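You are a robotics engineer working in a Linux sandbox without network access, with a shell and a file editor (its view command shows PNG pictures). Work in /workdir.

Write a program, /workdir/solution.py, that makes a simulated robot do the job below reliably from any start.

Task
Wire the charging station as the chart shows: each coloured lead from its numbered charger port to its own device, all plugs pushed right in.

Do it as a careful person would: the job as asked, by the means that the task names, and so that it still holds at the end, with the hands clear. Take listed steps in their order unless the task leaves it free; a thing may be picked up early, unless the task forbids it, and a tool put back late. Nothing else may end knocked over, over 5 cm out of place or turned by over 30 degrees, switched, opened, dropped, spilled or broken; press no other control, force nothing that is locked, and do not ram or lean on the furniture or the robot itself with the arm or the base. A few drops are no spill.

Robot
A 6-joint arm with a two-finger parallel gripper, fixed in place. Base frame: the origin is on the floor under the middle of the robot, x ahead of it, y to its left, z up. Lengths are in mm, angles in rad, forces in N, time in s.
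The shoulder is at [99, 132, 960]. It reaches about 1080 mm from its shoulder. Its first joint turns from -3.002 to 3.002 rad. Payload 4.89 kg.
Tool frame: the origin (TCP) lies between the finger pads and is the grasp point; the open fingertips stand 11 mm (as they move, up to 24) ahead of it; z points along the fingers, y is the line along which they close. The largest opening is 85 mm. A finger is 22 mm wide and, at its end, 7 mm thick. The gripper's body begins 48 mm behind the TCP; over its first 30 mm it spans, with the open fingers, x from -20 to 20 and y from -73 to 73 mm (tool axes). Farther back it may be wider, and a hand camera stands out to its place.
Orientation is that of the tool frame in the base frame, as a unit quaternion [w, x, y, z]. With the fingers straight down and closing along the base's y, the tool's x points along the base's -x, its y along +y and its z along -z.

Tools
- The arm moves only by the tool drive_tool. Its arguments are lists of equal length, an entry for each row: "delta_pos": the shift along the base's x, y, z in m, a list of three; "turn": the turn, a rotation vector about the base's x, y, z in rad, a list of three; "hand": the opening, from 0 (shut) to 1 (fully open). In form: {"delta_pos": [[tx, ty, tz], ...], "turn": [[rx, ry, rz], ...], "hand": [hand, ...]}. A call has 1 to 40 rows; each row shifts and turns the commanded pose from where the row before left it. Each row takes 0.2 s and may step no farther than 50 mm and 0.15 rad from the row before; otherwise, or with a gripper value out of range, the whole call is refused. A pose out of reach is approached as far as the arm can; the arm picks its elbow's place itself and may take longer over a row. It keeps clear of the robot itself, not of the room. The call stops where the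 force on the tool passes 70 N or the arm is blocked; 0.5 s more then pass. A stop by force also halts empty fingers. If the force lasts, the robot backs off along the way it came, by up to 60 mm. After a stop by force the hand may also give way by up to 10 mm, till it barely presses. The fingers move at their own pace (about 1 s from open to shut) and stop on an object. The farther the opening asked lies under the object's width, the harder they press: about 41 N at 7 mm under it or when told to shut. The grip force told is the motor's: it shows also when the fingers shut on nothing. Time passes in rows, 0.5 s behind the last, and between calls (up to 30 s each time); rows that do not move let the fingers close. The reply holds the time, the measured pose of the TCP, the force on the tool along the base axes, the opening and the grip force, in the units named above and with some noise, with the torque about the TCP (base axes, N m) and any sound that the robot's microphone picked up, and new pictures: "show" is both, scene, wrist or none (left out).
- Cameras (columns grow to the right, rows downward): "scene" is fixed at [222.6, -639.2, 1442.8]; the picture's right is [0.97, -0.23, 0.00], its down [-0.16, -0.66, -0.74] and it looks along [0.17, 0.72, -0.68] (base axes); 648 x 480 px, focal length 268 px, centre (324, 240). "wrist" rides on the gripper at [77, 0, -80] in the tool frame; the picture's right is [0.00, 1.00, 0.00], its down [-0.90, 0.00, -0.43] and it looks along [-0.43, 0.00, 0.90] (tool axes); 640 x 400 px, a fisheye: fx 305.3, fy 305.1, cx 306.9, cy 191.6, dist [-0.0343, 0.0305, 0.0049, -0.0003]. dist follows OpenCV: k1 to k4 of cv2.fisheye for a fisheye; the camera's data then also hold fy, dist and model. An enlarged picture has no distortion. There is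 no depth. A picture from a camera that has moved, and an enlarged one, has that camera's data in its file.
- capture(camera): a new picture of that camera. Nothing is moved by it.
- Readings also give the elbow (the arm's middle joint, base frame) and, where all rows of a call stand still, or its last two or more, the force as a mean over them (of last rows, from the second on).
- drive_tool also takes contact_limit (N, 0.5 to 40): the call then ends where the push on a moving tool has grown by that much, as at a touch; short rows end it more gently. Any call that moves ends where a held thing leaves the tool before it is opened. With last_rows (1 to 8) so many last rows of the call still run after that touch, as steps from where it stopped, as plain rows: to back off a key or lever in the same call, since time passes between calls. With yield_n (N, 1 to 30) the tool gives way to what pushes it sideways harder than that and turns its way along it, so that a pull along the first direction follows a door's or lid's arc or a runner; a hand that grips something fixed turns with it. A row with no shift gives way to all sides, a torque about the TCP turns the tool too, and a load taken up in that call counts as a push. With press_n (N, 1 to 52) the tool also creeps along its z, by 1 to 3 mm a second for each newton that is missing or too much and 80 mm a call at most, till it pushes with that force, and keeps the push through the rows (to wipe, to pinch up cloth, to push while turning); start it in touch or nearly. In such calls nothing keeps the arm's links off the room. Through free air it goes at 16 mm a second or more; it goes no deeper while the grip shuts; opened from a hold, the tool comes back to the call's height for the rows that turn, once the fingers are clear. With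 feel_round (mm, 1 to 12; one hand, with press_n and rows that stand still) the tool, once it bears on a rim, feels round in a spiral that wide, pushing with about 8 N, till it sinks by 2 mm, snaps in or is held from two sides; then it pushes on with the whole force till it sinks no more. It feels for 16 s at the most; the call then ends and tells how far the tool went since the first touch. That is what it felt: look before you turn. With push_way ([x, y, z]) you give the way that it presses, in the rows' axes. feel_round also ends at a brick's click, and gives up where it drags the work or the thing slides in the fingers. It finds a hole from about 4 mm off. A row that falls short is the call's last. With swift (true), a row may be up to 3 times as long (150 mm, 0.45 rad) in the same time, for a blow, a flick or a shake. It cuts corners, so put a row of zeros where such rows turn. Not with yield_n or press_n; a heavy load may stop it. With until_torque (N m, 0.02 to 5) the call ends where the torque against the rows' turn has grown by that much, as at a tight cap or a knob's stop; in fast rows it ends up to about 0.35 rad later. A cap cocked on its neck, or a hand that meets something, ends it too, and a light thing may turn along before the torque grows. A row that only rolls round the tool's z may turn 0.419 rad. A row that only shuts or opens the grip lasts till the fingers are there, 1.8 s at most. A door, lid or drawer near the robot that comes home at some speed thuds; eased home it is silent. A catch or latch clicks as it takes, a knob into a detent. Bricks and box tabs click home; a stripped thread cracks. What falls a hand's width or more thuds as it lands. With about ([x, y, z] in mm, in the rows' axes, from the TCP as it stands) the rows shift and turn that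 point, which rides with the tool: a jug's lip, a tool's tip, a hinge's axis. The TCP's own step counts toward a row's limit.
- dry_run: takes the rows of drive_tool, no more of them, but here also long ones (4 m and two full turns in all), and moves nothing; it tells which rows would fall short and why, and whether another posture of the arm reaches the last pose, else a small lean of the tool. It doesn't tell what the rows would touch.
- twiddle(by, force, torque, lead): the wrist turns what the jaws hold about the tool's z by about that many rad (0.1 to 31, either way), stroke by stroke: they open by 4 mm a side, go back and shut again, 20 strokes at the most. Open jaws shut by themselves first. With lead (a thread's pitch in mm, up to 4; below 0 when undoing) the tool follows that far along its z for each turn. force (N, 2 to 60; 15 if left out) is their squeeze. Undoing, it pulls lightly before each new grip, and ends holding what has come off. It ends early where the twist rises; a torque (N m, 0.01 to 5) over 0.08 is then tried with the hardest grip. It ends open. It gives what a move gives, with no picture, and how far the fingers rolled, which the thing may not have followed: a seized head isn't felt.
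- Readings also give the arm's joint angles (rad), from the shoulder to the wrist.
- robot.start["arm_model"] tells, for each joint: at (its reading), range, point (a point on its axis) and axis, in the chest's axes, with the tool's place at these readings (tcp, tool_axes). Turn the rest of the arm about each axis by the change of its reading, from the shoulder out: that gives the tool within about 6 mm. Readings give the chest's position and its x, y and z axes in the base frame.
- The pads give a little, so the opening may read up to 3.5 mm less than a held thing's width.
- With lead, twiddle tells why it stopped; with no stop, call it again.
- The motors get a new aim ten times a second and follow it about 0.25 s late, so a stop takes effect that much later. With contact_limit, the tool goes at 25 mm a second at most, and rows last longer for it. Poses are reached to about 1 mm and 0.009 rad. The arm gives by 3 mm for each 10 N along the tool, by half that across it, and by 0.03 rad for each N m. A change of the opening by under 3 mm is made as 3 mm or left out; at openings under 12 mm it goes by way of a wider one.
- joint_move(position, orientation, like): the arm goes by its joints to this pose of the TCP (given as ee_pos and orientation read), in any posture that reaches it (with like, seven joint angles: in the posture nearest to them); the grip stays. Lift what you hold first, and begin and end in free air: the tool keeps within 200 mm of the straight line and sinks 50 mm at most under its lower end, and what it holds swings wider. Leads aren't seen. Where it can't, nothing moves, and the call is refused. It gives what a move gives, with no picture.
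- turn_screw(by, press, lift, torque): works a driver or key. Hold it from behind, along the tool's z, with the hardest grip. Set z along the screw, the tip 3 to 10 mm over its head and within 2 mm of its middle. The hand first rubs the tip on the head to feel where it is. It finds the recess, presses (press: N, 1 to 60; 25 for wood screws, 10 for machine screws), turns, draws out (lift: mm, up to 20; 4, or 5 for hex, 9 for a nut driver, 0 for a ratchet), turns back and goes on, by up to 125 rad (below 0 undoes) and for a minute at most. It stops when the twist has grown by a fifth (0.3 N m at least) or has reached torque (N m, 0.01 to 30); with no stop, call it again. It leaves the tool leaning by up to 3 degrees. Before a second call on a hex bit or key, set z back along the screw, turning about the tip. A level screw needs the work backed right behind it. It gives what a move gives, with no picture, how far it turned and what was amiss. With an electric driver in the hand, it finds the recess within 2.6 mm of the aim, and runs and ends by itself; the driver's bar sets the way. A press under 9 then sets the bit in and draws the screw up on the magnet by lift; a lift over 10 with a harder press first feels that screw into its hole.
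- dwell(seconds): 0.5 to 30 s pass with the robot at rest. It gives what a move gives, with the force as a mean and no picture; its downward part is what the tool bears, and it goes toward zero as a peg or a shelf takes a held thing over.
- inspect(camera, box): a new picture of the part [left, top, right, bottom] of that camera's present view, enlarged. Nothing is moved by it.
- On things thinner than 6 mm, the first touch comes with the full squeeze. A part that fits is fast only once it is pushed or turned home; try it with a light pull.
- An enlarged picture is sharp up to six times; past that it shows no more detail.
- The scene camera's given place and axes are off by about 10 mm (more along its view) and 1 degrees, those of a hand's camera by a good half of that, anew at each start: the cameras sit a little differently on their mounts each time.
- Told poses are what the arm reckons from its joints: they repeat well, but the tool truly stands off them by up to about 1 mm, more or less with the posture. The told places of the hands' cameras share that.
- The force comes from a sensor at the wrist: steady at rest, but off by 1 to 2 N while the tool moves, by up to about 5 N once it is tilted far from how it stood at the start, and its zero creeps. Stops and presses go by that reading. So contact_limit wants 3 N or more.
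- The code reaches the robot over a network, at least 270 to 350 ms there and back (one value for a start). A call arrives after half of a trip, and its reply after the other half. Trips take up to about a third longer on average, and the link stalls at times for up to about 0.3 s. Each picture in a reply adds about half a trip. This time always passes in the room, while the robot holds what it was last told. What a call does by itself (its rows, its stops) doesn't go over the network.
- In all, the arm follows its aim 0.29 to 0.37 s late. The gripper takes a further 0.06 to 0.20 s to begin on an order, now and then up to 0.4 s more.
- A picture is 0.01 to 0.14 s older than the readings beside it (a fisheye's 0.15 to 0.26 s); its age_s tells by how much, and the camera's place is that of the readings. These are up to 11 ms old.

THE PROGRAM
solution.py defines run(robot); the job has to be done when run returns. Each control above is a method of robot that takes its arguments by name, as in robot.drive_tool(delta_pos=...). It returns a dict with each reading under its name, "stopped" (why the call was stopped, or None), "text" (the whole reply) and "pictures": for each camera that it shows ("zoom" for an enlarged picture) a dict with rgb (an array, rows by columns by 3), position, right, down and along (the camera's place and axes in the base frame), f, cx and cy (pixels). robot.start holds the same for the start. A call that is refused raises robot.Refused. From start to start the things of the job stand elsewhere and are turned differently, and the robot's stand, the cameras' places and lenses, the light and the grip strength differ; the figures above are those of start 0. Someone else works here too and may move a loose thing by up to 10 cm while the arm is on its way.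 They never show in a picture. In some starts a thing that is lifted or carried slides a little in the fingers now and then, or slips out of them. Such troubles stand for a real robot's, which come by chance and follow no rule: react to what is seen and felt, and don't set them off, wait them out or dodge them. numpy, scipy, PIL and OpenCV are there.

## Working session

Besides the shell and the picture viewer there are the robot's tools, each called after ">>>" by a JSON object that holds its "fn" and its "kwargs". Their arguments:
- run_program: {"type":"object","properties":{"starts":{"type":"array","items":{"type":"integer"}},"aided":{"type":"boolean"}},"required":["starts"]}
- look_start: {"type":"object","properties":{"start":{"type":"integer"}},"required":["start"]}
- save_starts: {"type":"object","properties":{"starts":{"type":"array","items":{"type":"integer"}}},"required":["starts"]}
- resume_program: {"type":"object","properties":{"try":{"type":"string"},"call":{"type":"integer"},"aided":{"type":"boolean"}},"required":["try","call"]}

Start 0 reads:
clock: 0.0
ee_pos: [553.5, -7.7, 1082.7]
orientation: [0.0, 0.001, 1.0, 0.0]
ft_force: [0.0, 0.0, 0.0]
wrist_torque: [0.0, 0.0, 0.0]
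grip_width: 85.1
finger_force: 0.0
joint angles: [-0.29, -0.03, 0.0, 1.754, 1.724, 1.571, -0.29]
elbow: [49.8, 10.0, 1385.0]
chest position: [-0.1, -0.1, 960.0]
chest axes: [[1.0, -0.0002, 0.0], [0.0002, 1.0, 0.0], [0.0, 0.0, 1.0]]
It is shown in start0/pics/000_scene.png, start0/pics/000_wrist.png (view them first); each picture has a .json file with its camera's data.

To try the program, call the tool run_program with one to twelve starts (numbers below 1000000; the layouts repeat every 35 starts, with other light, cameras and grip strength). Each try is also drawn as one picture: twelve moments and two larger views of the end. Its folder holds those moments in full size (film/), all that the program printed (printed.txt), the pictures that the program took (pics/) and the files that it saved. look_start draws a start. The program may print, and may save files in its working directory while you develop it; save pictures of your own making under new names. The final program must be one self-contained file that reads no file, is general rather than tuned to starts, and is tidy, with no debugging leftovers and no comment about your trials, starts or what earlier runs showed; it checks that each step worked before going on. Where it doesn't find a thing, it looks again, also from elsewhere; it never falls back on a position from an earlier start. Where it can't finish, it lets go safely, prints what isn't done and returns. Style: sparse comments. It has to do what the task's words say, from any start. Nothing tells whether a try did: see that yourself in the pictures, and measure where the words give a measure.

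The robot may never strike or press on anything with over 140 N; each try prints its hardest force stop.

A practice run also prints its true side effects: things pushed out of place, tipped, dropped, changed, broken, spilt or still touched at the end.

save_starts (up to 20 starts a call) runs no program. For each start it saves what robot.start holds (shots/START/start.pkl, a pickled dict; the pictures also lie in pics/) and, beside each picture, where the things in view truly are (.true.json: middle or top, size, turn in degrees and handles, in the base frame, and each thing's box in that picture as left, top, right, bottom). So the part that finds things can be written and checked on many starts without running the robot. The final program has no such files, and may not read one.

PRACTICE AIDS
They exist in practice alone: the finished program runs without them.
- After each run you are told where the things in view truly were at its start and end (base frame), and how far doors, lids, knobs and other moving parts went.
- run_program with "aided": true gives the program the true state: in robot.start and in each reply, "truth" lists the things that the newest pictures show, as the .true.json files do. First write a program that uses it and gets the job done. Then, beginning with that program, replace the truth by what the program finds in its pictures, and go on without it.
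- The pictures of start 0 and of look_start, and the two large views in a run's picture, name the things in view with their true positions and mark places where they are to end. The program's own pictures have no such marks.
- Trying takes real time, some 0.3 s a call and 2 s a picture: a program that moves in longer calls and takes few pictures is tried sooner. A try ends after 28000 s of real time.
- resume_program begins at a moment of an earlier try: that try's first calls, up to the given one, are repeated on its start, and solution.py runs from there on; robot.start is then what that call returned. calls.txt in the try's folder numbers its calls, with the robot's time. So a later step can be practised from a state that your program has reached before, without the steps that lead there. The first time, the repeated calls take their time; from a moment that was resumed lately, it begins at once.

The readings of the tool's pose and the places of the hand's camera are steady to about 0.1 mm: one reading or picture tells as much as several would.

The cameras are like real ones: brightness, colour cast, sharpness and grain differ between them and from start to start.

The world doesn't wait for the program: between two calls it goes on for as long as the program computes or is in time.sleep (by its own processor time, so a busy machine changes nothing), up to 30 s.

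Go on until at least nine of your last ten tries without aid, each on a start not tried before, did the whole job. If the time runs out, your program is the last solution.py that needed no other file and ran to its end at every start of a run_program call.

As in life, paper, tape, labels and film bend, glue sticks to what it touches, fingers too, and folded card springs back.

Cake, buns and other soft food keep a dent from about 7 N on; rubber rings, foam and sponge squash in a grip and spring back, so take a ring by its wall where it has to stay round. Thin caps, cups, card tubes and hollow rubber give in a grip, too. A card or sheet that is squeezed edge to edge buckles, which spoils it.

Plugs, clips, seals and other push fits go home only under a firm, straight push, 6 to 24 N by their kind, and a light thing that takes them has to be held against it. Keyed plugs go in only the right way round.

```bash
cd /workdir; ls -laR . | head -50; cat start0/pics/*.json; nproc; python3 -c "import cv2,scipy,numpy;print(cv2.__version__,scipy.__version__,numpy.__version__)"; pip list 2>/dev/null
```

```text
.:
total 16
drwxr-xr-x  4 agent agent 4096 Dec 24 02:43 .
drwxr-xr-x 22 root  root  4096 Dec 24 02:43 ..
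drwxr-xr-x  2 agent agent 4096 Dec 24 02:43 pics
drwxr-xr-x  3 agent agent 4096 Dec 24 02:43 start0

./pics:
total 8
drwxr-xr-x 2 agent agent 4096 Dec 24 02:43 .
drwxr-xr-x 4 agent agent 4096 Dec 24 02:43 ..

./start0:
total 12
drwxr-xr-x 3 agent agent 4096 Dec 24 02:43 .
drwxr-xr-x 4 agent agent 4096 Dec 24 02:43 ..
drwxr-xr-x 2 agent agent 4096 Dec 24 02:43 pics

./start0/pics:
total 896
drwxr-xr-x 2 agent agent   4096 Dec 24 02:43 .
drwxr-xr-x 3 agent agent   4096 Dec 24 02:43 ..
-rw-r--r-- 1 agent agent    195 Jan  1  1970 000_scene.json
-rw-r--r-- 1 agent agent 507019 Jan  1  1970 000_scene.png
-rw-r--r-- 1 agent agent    271 Jan  1  1970 000_wrist.json
-rw-r--r-- 1 agent agent 389286 Jan  1  1970 000_wrist.png
{"position": [222.6, -639.2, 1442.8], "right": [0.9734, -0.2293, 0.0], "down": [-0.1555, -0.6598, -0.7352], "along": [0.1686, 0.7156, -0.6779], "f": 268.4, "cx": 324.0, "cy": 240.0, "age_s": 0.1}{"position": [476.3, -8.9, 1161.8], "right": [0.0026, 1.0, -0.0004], "down": [0.9031, -0.0022, 0.4294], "along": [0.4294, -0.0015, -0.9031], "f": 305.3, "cx": 306.9, "cy": 191.6, "fy": 305.1, "dist": [-0.0343, 0.0305, 0.0049, -0.0003], "model": "fisheye", "age_s": 0.202}2
4.12.0 1.16.1 2.3.5
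```

View /workdir/start0/pics/000_scene.png

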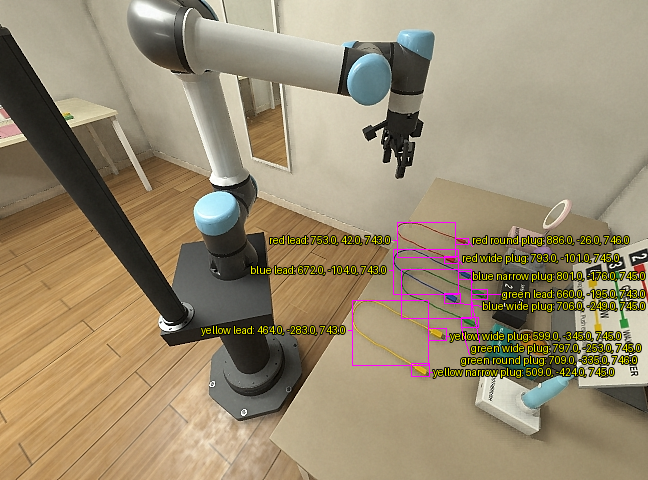

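View /workdir/start0/pics/000_wrist.png

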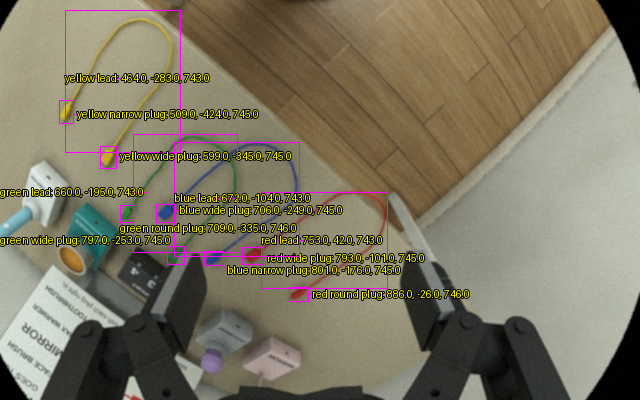

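>>> {"fn": "save_starts", "kwargs": {"starts": [0,1,2,3,4,5,6,7,8,9,10,11,12,13,14,15,16,17,18,19]}}

```text
shots/0: start.pkl, pics/000_scene.true.json, pics/000_wrist.true.json
shots/1: start.pkl, pics/000_scene.true.json, pics/000_wrist.true.json
shots/2: start.pkl, pics/000_scene.true.json, pics/000_wrist.true.json
shots/3: start.pkl, pics/000_scene.true.json, pics/000_wrist.true.json
shots/4: start.pkl, pics/000_scene.true.json, pics/000_wrist.true.json
shots/5: start.pkl, pics/000_scene.true.json, pics/000_wrist.true.json
shots/6: start.pkl, pics/000_scene.true.json, pics/000_wrist.true.json
shots/7: start.pkl, pics/000_scene.true.json, pics/000_wrist.true.json
shots/8: start.pkl, pics/000_scene.true.json, pics/000_wrist.true.json
shots/9: start.pkl, pics/000_scene.true.json, pics/000_wrist.true.json
shots/10: start.pkl, pics/000_scene.true.json, pics/000_wrist.true.json
shots/11: start.pkl, pics/000_scene.true.json, pics/000_wrist.true.json
shots/12: start.pkl, pics/000_scene.true.json, pics/000_wrist.true.json
shots/13: start.pkl, pics/000_scene.true.json, pics/000_wrist.true.json
shots/14: start.pkl, pics/000_scene.true.json, pics/000_wrist.true.json
shots/15: start.pkl, pics/000_scene.true.json, pics/000_wrist.true.json
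shots/16: start.pkl, pics/000_scene.true.json, pics/000_wrist.true.json
shots/17: start.pkl, pics/000_scene.true.json, pics/000_wrist.true.json
shots/18: start.pkl, pics/000_scene.true.json, pics/000_wrist.true.json
shots/19: start.pkl, pics/000_scene.true.json, pics/000_wrist.true.json
```

>>> {"fn": "look_start", "kwargs": {"start": 1}}

```text
clock: 0.0
ee_pos: [405.0, -429.5, 1080.4]
orientation: [0.0, 0.0, 1.0, 0.0]
ft_force: [0.0, 0.0, 0.0]
wrist_torque: [0.0, 0.0, 0.0]
grip_width: 85.2
finger_force: 0.1
joint angles: [-1.14, 0.112, 0.0, 1.613, 1.724, 1.569, -1.14]
elbow: [86.0, -39.9, 1381.8]
chest position: [-0.1, 0.1, 960.1]
chest axes: [[1.0, 0.0, 0.0], [0.0, 1.0, 0.0], [0.0, 0.0, 1.0]]
pictures: runs/002_start1/pics/000_scene.png, runs/002_start1/pics/000_wrist.png
```

```bash
cd /workdir; cat shots/0/pics/000_scene.true.json; echo; python3 -c "
import pickle
d=pickle.load(open('shots/0/start.pkl','rb'))
for k,v in d.items():
    if k=='pictures':
        for c,p in v.items(): print(c,{a:(b if a!='rgb' else b.shape) for a,b in p.items()})
    else: print(k,v)
"; ls shots/0/pics
```

```text
{"time_s": 0.0, "things": [{"name": "red lead", "centre": [753.0, 42.0, 743.0], "corners": [[675.0, 78.0, 742.0], [779.0, -85.0, 745.0], [872.0, -9.0, 746.0], [735.0, 122.0, 742.0]], "top_z": 746.0, "box": [397, 222, 455, 257]}, {"name": "red wide plug", "centre": [793.0, -101.0, 745.0], "size": [18.0, 11.0, 47.0], "yaw": -141.0, "tilt": 90, "foot_top_z": [740.0, 751.0], "box": [444, 256, 458, 263]}, {"name": "red round plug", "centre": [886.0, -26.0, 746.0], "size": [12.0, 12.0, 48.0], "yaw": -141.0, "tilt": 90, "foot_top_z": [740.0, 752.0], "box": [455, 238, 468, 244]}, {"name": "blue lead", "centre": [672.0, -104.0, 743.0], "corners": [[594.0, -70.0, 742.0], [693.0,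 -232.0, 745.0], [789.0, -160.0, 745.0], [676.0, -23.0, 742.0]], "top_z": 745.0, "box": [393, 249, 458, 294]}, {"name": "blue wide plug", "centre": [706.0, -249.0, 745.0], "size": [18.0, 11.0, 47.0], "yaw": -143.0, "tilt": 90, "foot_top_z": [740.0, 751.0], "box": [444, 293, 460, 303]}, {"name": "blue narrow plug", "centre": [801.0, -176.0, 745.0], "size": [14.0, 11.0, 44.0], "yaw": -143.0, "tilt": 90, "foot_top_z": [740.0, 751.0], "box": [458, 271, 472, 279]}, {"name": "yellow lead", "centre": [464.0, -283.0, 743.0], "corners": [[386.0, -256.0, 742.0], [495.0, -409.0, 745.0], [585.0, -329.0, 745.0], [441.0, -198.0, 742.0]], "top_z": 745.0, "box": [352, 300, 428, 365]}, {"name": "yellow wide plug", "centre": [599.0, -345.0, 745.0], "size": [18.0, 11.0, 47.0], "yaw": -138.0, "tilt": 90, "foot_top_z": [740.0, 751.0], "box": [428, 328, 446, 340]}, {"name": "yellow narrow plug", "centre": [509.0, -424.0, 745.0], "size": [14.0, 11.0, 44.0], "yaw": -138.0, "tilt": 90, "foot_top_z": [740.0, 751.0], "box": [411, 363, 429, 376]}, {"name": "green lead", "centre": [660.0, -195.0, 743.0], "corners": [[577.0, -179.0, 743.0], [694.0, -319.0, 746.0], [782.0, -237.0, 745.0], [640.0, -115.0, 745.0]], "top_z": 746.0, "box": [401, 269, 471, 318]}, {"name": "green wide plug", "centre": [797.0, -253.0, 745.0], "size": [18.0, 11.0, 47.0], "yaw": -137.0, "tilt": 90, "foot_top_z": [740.0, 751.0], "box": [471, 289, 487, 299]}, {"name": "green round plug", "centre": [709.0, -335.0, 746.0], "size": [12.0, 12.0, 48.0], "yaw": -137.0, "tilt": 90, "foot_top_z": [740.0, 752.0], "box": [461, 317, 478, 327]}]}
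stopped None
text clock: 0.0
ee_pos: [553.5, -7.7, 1082.7]
orientation: [0.0, 0.001, 1.0, 0.0]
ft_force: [0.0, 0.0, 0.0]
wrist_torque: [0.0, 0.0, 0.0]
grip_width: 85.1
finger_force: 0.0
joint angles: [-0.29, -0.03, 0.0, 1.754, 1.724, 1.571, -0.29]
elbow: [49.8, 10.0, 1385.0]
chest position: [-0.1, -0.1, 960.0]
chest axes: [[1.0, -0.0002, 0.0], [0.0002, 1.0, 0.0], [0.0, 0.0, 1.0]]
clock 0.0
ee_pos [553.5, -7.7, 1082.7]
orientation [0.0, 0.001, 1.0, 0.0]
ft_force [0.0, 0.0, 0.0]
wrist_torque [0.0, 0.0, 0.0]
grip_width 85.1
finger_force 0.0
joint angles [-0.29, -0.03, 0.0, 1.754, 1.724, 1.571, -0.29]
elbow [49.8, 10.0, 1385.0]
chest position [-0.1, -0.1, 960.0]
chest axes [[1.0, -0.0002, 0.0], [0.0002, 1.0, 0.0], [0.0, 0.0, 1.0]]
scene {'position': array([ 222.6, -639.2, 1442.8]), 'right': array([ 0.9734, -0.2293,  0.    ]), 'down': array([-0.1555, -0.6598, -0.7352]), 'along': array([ 0.1686,  0.7156, -0.6779]), 'f': 268.4, 'cx': 324.0, 'cy': 240.0, 'age_s': 0.1, 'rgb': (480, 648, 3)}
wrist {'position': array([ 476.3,   -8.9, 1161.8]), 'right': array([ 2.6e-03,  1.0e+00, -4.0e-04]), 'down': array([ 0.9031, -0.0022,  0.4294]), 'along': array([ 0.4294, -0.0015, -0.9031]), 'f': 305.3, 'cx': 306.9, 'cy': 191.6, 'fy': 305.1, 'dist': array([-0.0343,  0.0305,  0.0049, -0.0003]), 'model': 'fisheye', 'age_s': 0.202, 'rgb': (400, 640, 3)}
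arm_model {'at': [-0.29042, -0.02915, 0.0, 1.75406, 1.72491, 1.57062, -0.28955], 'range': [[-2.96706, 2.96706], [-1.65806, 1.95477], [0.0, 0.0], [0.03491, 2.86234], [-1.15192, 4.76475], [-2.96706, 2.96706], [-3.05433, 3.05433]], 'point': [[60.0, 0.0, 0.0], [99.5, 132.2, 0.0], [99.5, 132.2, 0.0], [50.1, 10.3, 424.8], [421.3, -100.7, 364.6], [457.6, 21.0, 364.6], [553.4, -7.6, 264.6]], 'axis': [[0.0, 0.0, 1.0], [0.2864, 0.9581, 0.0], [0.0, 0.0, 0.0], [0.2864, 0.9581, 0.0], [-0.2864, -0.9581, 0.0], [-0.9581, 0.2864, 0.0001], [-0.0001, 0.0001, -1.0]], 'slides': [False, False, False, False, False, False, False], 'tcp': [553.4, -7.6, 122.6], 'tool_axes': [[-1.0, 0.0009, 0.0001], [0.0009, 1.0, 0.0001], [-0.0001, 0.0001, -1.0]]}
000_scene.json
000_scene.png
000_scene.true.json
000_wrist.json
000_wrist.png
000_wrist.true.json
```

View /workdir/runs/002_start1/pics/000_scene.png

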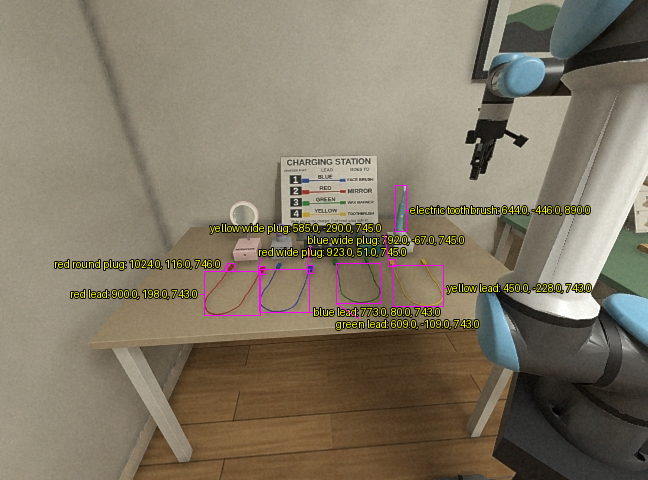

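View /workdir/runs/002_start1/pics/000_wrist.png

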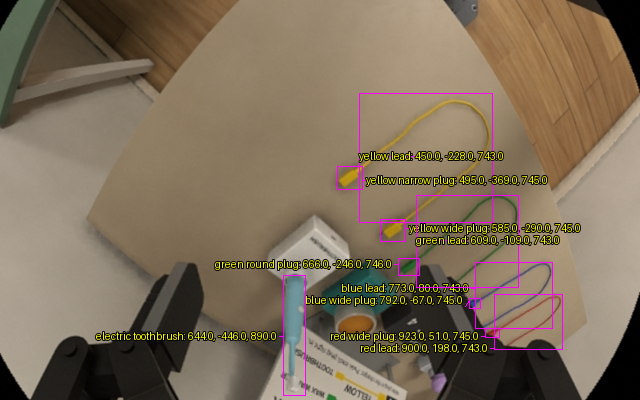

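```bash
cd /workdir; mkdir -p v; cat > mont.py <<'E'
import sys,cv2,numpy as np
def mont(ims,cols,out,scale=1):
    ims=[cv2.imread(i) if isinstance(i,str) else i for i in ims]
    h=max(i.shape[0] for i in ims);w=max(i.shape[1] for i in ims)
    rows=(len(ims)+cols-1)//cols
    M=np.zeros((rows*h,cols*w,3),np.uint8)
    for k,i in enumerate(ims):
        M[k//cols*h:k//cols*h+i.shape[0],k%cols*w:k%cols*w+i.shape[1]]=i
    if scale!=1: M=cv2.resize(M,None,fx=scale,fy=scale,interpolation=cv2.INTER_AREA if scale<1 else cv2.INTER_CUBIC)
    cv2.imwrite(out,M)
if __name__=='__main__':
    mont(sys.argv[4:],int(sys.argv[2]),sys.argv[1],float(sys.argv[3]))
E
python3 mont.py v/a.png 3 1 $(for i in 2 3 4 5 6 7 8 9 10; do echo shots/$i/pics/000_scene.png; done)
python3 mont.py v/b.png 3 1 $(for i in 2 3 4 5 6 7 8 9 10; do echo shots/$i/pics/000_wrist.png; done)
```

```text
(no output)
```

View /workdir/v/a.png

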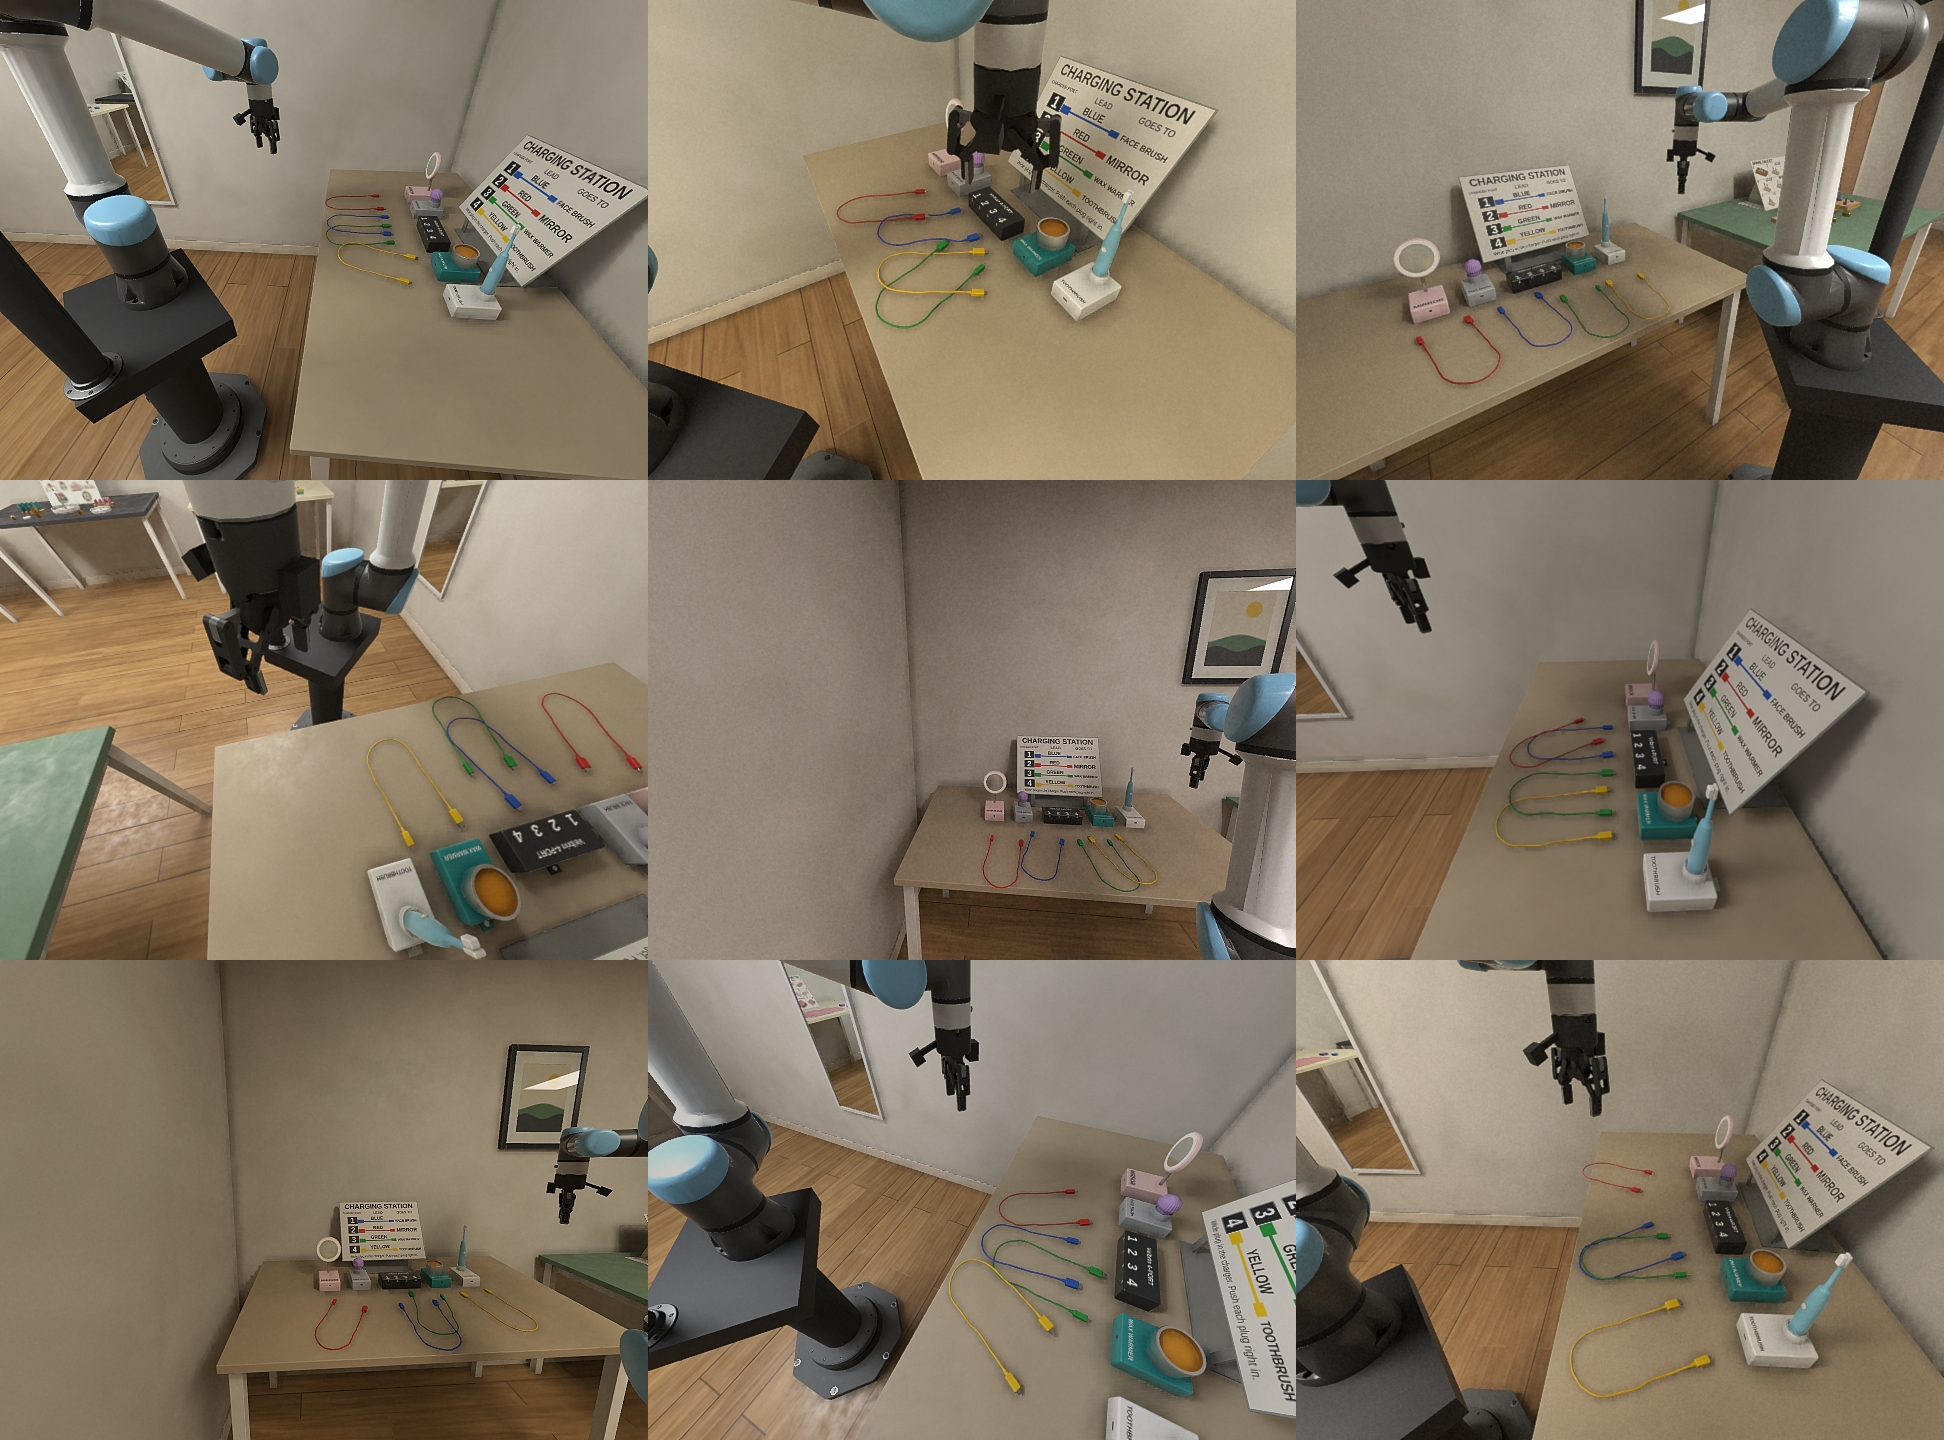

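View /workdir/v/b.png

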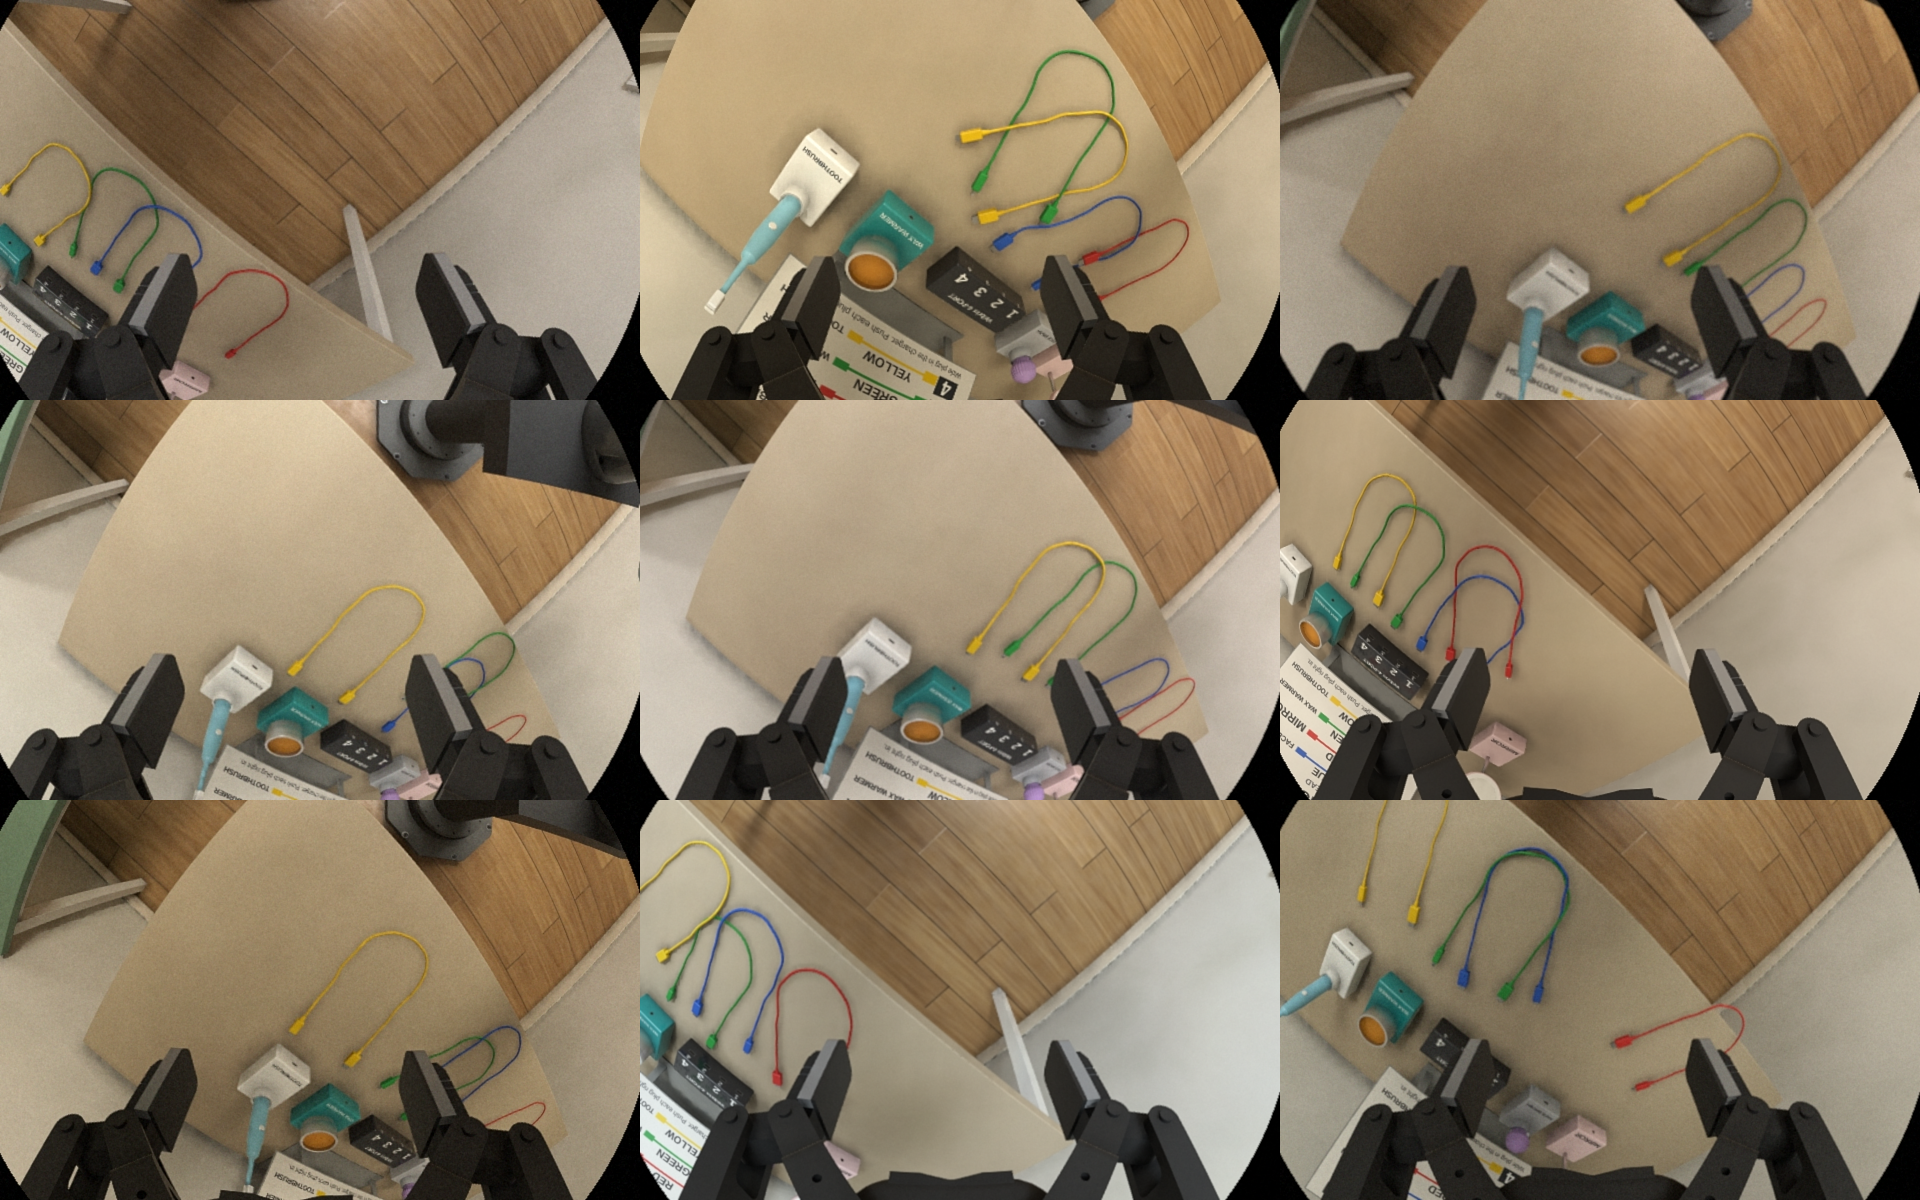

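>>> {"fn": "save_starts", "kwargs": {"starts": [20,21,22,23,24,25,26,27,28,29,30,31,32,33,34]}}

```text
shots/20: start.pkl, pics/000_scene.true.json, pics/000_wrist.true.json
shots/21: start.pkl, pics/000_scene.true.json, pics/000_wrist.true.json
shots/22: start.pkl, pics/000_scene.true.json, pics/000_wrist.true.json
shots/23: start.pkl, pics/000_scene.true.json, pics/000_wrist.true.json
shots/24: start.pkl, pics/000_scene.true.json, pics/000_wrist.true.json
shots/25: start.pkl, pics/000_scene.true.json, pics/000_wrist.true.json
shots/26: start.pkl, pics/000_scene.true.json, pics/000_wrist.true.json
shots/27: start.pkl, pics/000_scene.true.json, pics/000_wrist.true.json
shots/28: start.pkl, pics/000_scene.true.json, pics/000_wrist.true.json
shots/29: start.pkl, pics/000_scene.true.json, pics/000_wrist.true.json
shots/30: start.pkl, pics/000_scene.true.json, pics/000_wrist.true.json
shots/31: start.pkl, pics/000_scene.true.json, pics/000_wrist.true.json
shots/32: start.pkl, pics/000_scene.true.json, pics/000_wrist.true.json
shots/33: start.pkl, pics/000_scene.true.json, pics/000_wrist.true.json
shots/34: start.pkl, pics/000_scene.true.json, pics/000_wrist.true.json
```

```bash
cd /workdir; python3 mont.py v/a.png 4 0.75 $(for i in `seq 11 22`; do echo shots/$i/pics/000_scene.png; done)
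python3 mont.py v/b.png 4 0.75 $(for i in `seq 23 34`; do echo shots/$i/pics/000_scene.png; done)
python3 - <<'E'
import json,pickle,collections
names=collections.Counter()
for s in range(35):
    T={}
    for c in('scene','wrist'):
        for t in json.load(open(f'shots/{s}/pics/000_{c}.true.json'))['things']: T[t['name']]=t
    for n in T: names[n]+=1
    d=pickle.load(open(f'shots/{s}/start.pkl','rb'))
    print(s,d['ee_pos'],d['chest position'],' '.join(f"{n[0]}{n.split()[1][0]}({t['centre'][0]:.0f},{t['centre'][1]:.0f},{t['centre'][2]:.0f};{t['yaw']:.0f})" for n,t in T.items() if 'plug' in n and 'wide' in n))
    for n,t in T.items():
        if 'plug' not in n and 'lead' not in n and names[n]<=2: print('    ',t)
print(names)
E
```

```text
0 [553.5, -7.7, 1082.7] [-0.1, -0.1, 960.0] rw(793,-101,745;-141) bw(706,-249,745;-143) yw(599,-345,745;-138) gw(797,-253,745;-137)
1 [405.0, -429.5, 1080.4] [-0.1, 0.1, 960.1] rw(923,51,745;-148) bw(792,-67,745;-149) yw(585,-290,745;-138)
     {'name': 'electric toothbrush', 'centre': [644.0, -446.0, 890.0], 'size': [28.0, 28.0, 212.0], 'yaw': -135.0, 'tilt': 0, 'foot_top_z': [784.0, 996.0], 'box': [283, 275, 305, 395]}
2 [526.1, 192.7, 1015.5] [-0.2, -0.1, 960.0] rw(894,-47,745;-131) bw(767,-183,745;-137) yw(718,-318,745;-154) gw(806,-146,745;-130)
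3 [450.2, -428.6, 1040.0] [0.2, 0.2, 960.1] rw(677,-174,745;-158) bw(633,-336,745;-141) yw(588,-363,745;-164) gw(586,-271,746;-114)
     {'name': 'electric toothbrush', 'centre': [538.0, -623.0, 890.0], 'size': [28.0, 28.0, 212.0], 'yaw': -135.0, 'tilt': 0, 'foot_top_z': [784.0, 996.0], 'box': [53, 195, 172, 336]}
     {'name': 'wiring chart', 'centre': [821.0, -557.0, 905.0], 'size': [426.0, 185.0, 330.0], 'yaw': -137.0, 'tilt': 0, 'foot_top_z': [740.0, 1070.0], 'box': [41, 236, 340, 503]}
4 [403.9, -405.9, 1048.5] [-0.1, -0.1, 959.8] rw(956,4,745;-123) bw(817,-148,745;-128) yw(618,-264,745;-145) gw(734,-147,745;-139)
5 [230.8, -480.9, 1080.5] [-0.0, 0.0, 959.9] rw(807,-122,745;-149) bw(674,-308,745;-122) yw(574,-405,745;-128) gw(656,-206,745;-140)
6 [368.3, -478.9, 1061.1] [0.0, 0.1, 960.1] rw(807,-100,745;-144) bw(705,-233,745;-155) yw(633,-335,745;-120) gw(655,-283,745;-129)
7 [583.0, 120.3, 1086.3] [0.0, -0.1, 959.9] rw(841,-147,745;-111) bw(820,-207,745;-126) yw(723,-283,745;-131) gw(772,-253,745;-137)
8 [336.0, -509.0, 1093.3] [0.0, 0.0, 960.0] rw(845,-76,745;-161) bw(660,-292,745;-142) yw(593,-428,745;-125) gw(755,-291,745;-143)
9 [586.2, 85.8, 1007.0] [-0.1, -0.1, 960.2] rw(852,-212,745;-107) bw(713,-346,745;-132) yw(612,-399,745;-164) gw(783,-343,745;-139)
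10 [559.7, -32.3, 1099.6] [-0.1, 0.0, 960.1] rw(794,31,745;-157) bw(669,-241,745;-111) yw(552,-318,745;-115) gw(694,-168,745;-130)
11 [578.9, -4.0, 998.7] [0.0, -0.1, 960.0] rw(753,-138,745;-162) bw(757,-231,745;-133) yw(531,-370,745;-114) gw(676,-222,745;-129)
12 [487.1, -249.0, 1088.0] [0.0, -0.1, 960.1] rw(751,-76,745;-147) bw(705,-240,745;-141) yw(582,-330,745;-116) gw(760,-228,745;-126)
13 [418.0, -190.8, 1063.2] [-0.0, 0.0, 960.1] rw(902,-22,745;-120) bw(751,-136,745;-136) yw(614,-345,745;-136) gw(730,-204,745;-125)
14 [427.3, -180.1, 1095.7] [0.0, 0.1, 959.9] rw(736,-103,745;-130) bw(730,-176,745;-127) yw(544,-308,745;-130) gw(657,-67,746;-140)
15 [482.9, -47.8, 995.8] [-0.1, 0.1, 960.0] rw(959,-78,745;-99) bw(814,-186,745;-149) yw(641,-210,745;-120) gw(763,-224,745;-129)
16 [545.5, -301.3, 1001.9] [0.1, -0.2, 960.0] rw(872,-144,745;-125) bw(804,-165,745;-146) yw(721,-170,745;-141) gw(803,-202,745;-148)
17 [521.8, -291.2, 1070.7] [0.0, -0.1, 960.1] rw(870,-73,745;-123) bw(730,-218,745;-138) yw(678,-332,745;-140) gw(725,-289,745;-138)
18 [637.6, -1.7, 1023.5] [-0.1, 0.0, 959.9] rw(699,-160,745;-121) bw(681,-220,745;-130) yw(514,-397,745;-143) gw(620,-227,745;-104)
     {'name': 'face brush', 'centre': [916.0, -245.0, 819.0], 'size': [47.0, 47.0, 70.0], 'yaw': -135.0, 'tilt': 0, 'foot_top_z': [784.0, 854.0]}
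19 [535.5, 160.5, 1033.1] [0.1, 0.1, 960.0] rw(903,-145,745;-152) bw(749,-271,745;-144) yw(606,-489,745;-135) gw(750,-357,745;-131)
20 [307.4, -492.5, 1082.4] [-0.2, -0.0, 959.8] rw(773,-155,745;-143) bw(539,-300,745;-160) yw(584,-382,745;-133) gw(603,-292,745;-135)
21 [428.7, -260.3, 1003.9] [-0.0, -0.2, 960.0] rw(801,-243,745;-114) bw(773,-321,745;-136) yw(607,-475,745;-123) gw(746,-359,745;-131)
22 [573.6, -236.9, 1075.1] [0.1, 0.0, 960.1] bw(743,-146,745;-110) yw(618,-275,745;-135) gw(671,-117,745;-132)
     {'name': 'wiring chart', 'centre': [924.0, -388.0, 905.0], 'size': [426.0, 185.0, 330.0], 'yaw': -134.0, 'tilt': 0, 'foot_top_z': [740.0, 1070.0], 'box': [0, 219, 338, 480]}
23 [615.0, 177.6, 1102.2] [-0.1, -0.0, 960.0] rw(640,-133,746;-171) bw(647,-260,745;-128) yw(421,-320,745;-164) gw(591,-297,745;-146)
24 [547.6, 119.1, 1057.8] [-0.1, 0.0, 960.1] rw(926,-13,745;-142) bw(718,-143,745;-154) yw(576,-257,745;-142) gw(781,-112,745;-136)
25 [407.8, 199.3, 1023.5] [-0.1, -0.3, 959.8] rw(761,-141,746;-115) bw(743,-202,745;-138) yw(614,-228,745;-164) gw(678,-193,745;-138)
26 [543.0, -156.0, 1051.1] [0.0, 0.1, 960.1] rw(769,-62,745;-144) bw(645,-189,745;-121) yw(487,-406,745;-132) gw(630,-253,745;-132)
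     {'name': 'face brush', 'centre': [881.0, -209.0, 819.0], 'size': [47.0, 47.0, 70.0], 'yaw': -135.0, 'tilt': 0, 'foot_top_z': [784.0, 854.0], 'box': [259, 325, 289, 357]}
27 [530.8, 178.7, 1053.6] [-0.1, 0.1, 959.9] rw(871,-23,745;-141) bw(679,-193,745;-111) yw(597,-167,745;-121) gw(637,-137,745;-112)
28 [562.2, -203.3, 1017.4] [-0.1, 0.1, 959.9] rw(757,-104,745;-133) bw(697,-280,745;-114) yw(475,-412,745;-155) gw(619,-303,745;-134)
29 [545.1, 167.1, 1010.7] [-0.1, -0.1, 960.1] rw(754,-263,745;-121) bw(712,-312,745;-146) yw(551,-537,745;-143) gw(714,-411,745;-147)
30 [338.8, -511.6, 1067.2] [0.1, -0.1, 960.0] rw(744,-207,745;-107) bw(725,-297,745;-132) yw(513,-395,745;-103) gw(654,-270,745;-115)
31 [268.9, -400.2, 1025.7] [0.1, -0.1, 960.0] rw(712,-235,745;-136) bw(632,-234,745;-147) yw(454,-345,745;-124) gw(634,-311,745;-153)
32 [540.4, -302.6, 1059.8] [0.0, -0.1, 960.0] rw(884,-125,745;-135) bw(661,-301,745;-148) yw(604,-400,745;-134) gw(807,-178,745;-126)
33 [524.2, -360.2, 1026.1] [0.2, 0.1, 959.9] rw(764,-71,745;-134) bw(672,-225,745;-136) yw(483,-386,745;-116) gw(677,-125,745;-118)
34 [400.2, -407.0, 1084.4] [-0.1, 0.2, 960.1] rw(701,-93,745;-162) bw(656,-290,745;-141) yw(570,-400,745;-127) gw(758,-299,745;-140)
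Counter({'red lead': 35, 'blue lead': 35, 'blue wide plug': 35, 'yellow lead': 35, 'yellow wide plug': 35, 'yellow narrow plug': 35, 'green lead': 35, 'green round plug': 35, 'red wide plug': 34, 'green wide plug': 34, 'red round plug': 31, 'blue narrow plug': 30, 'electric toothbrush': 19, 'face brush': 4, 'wiring chart': 3})
```

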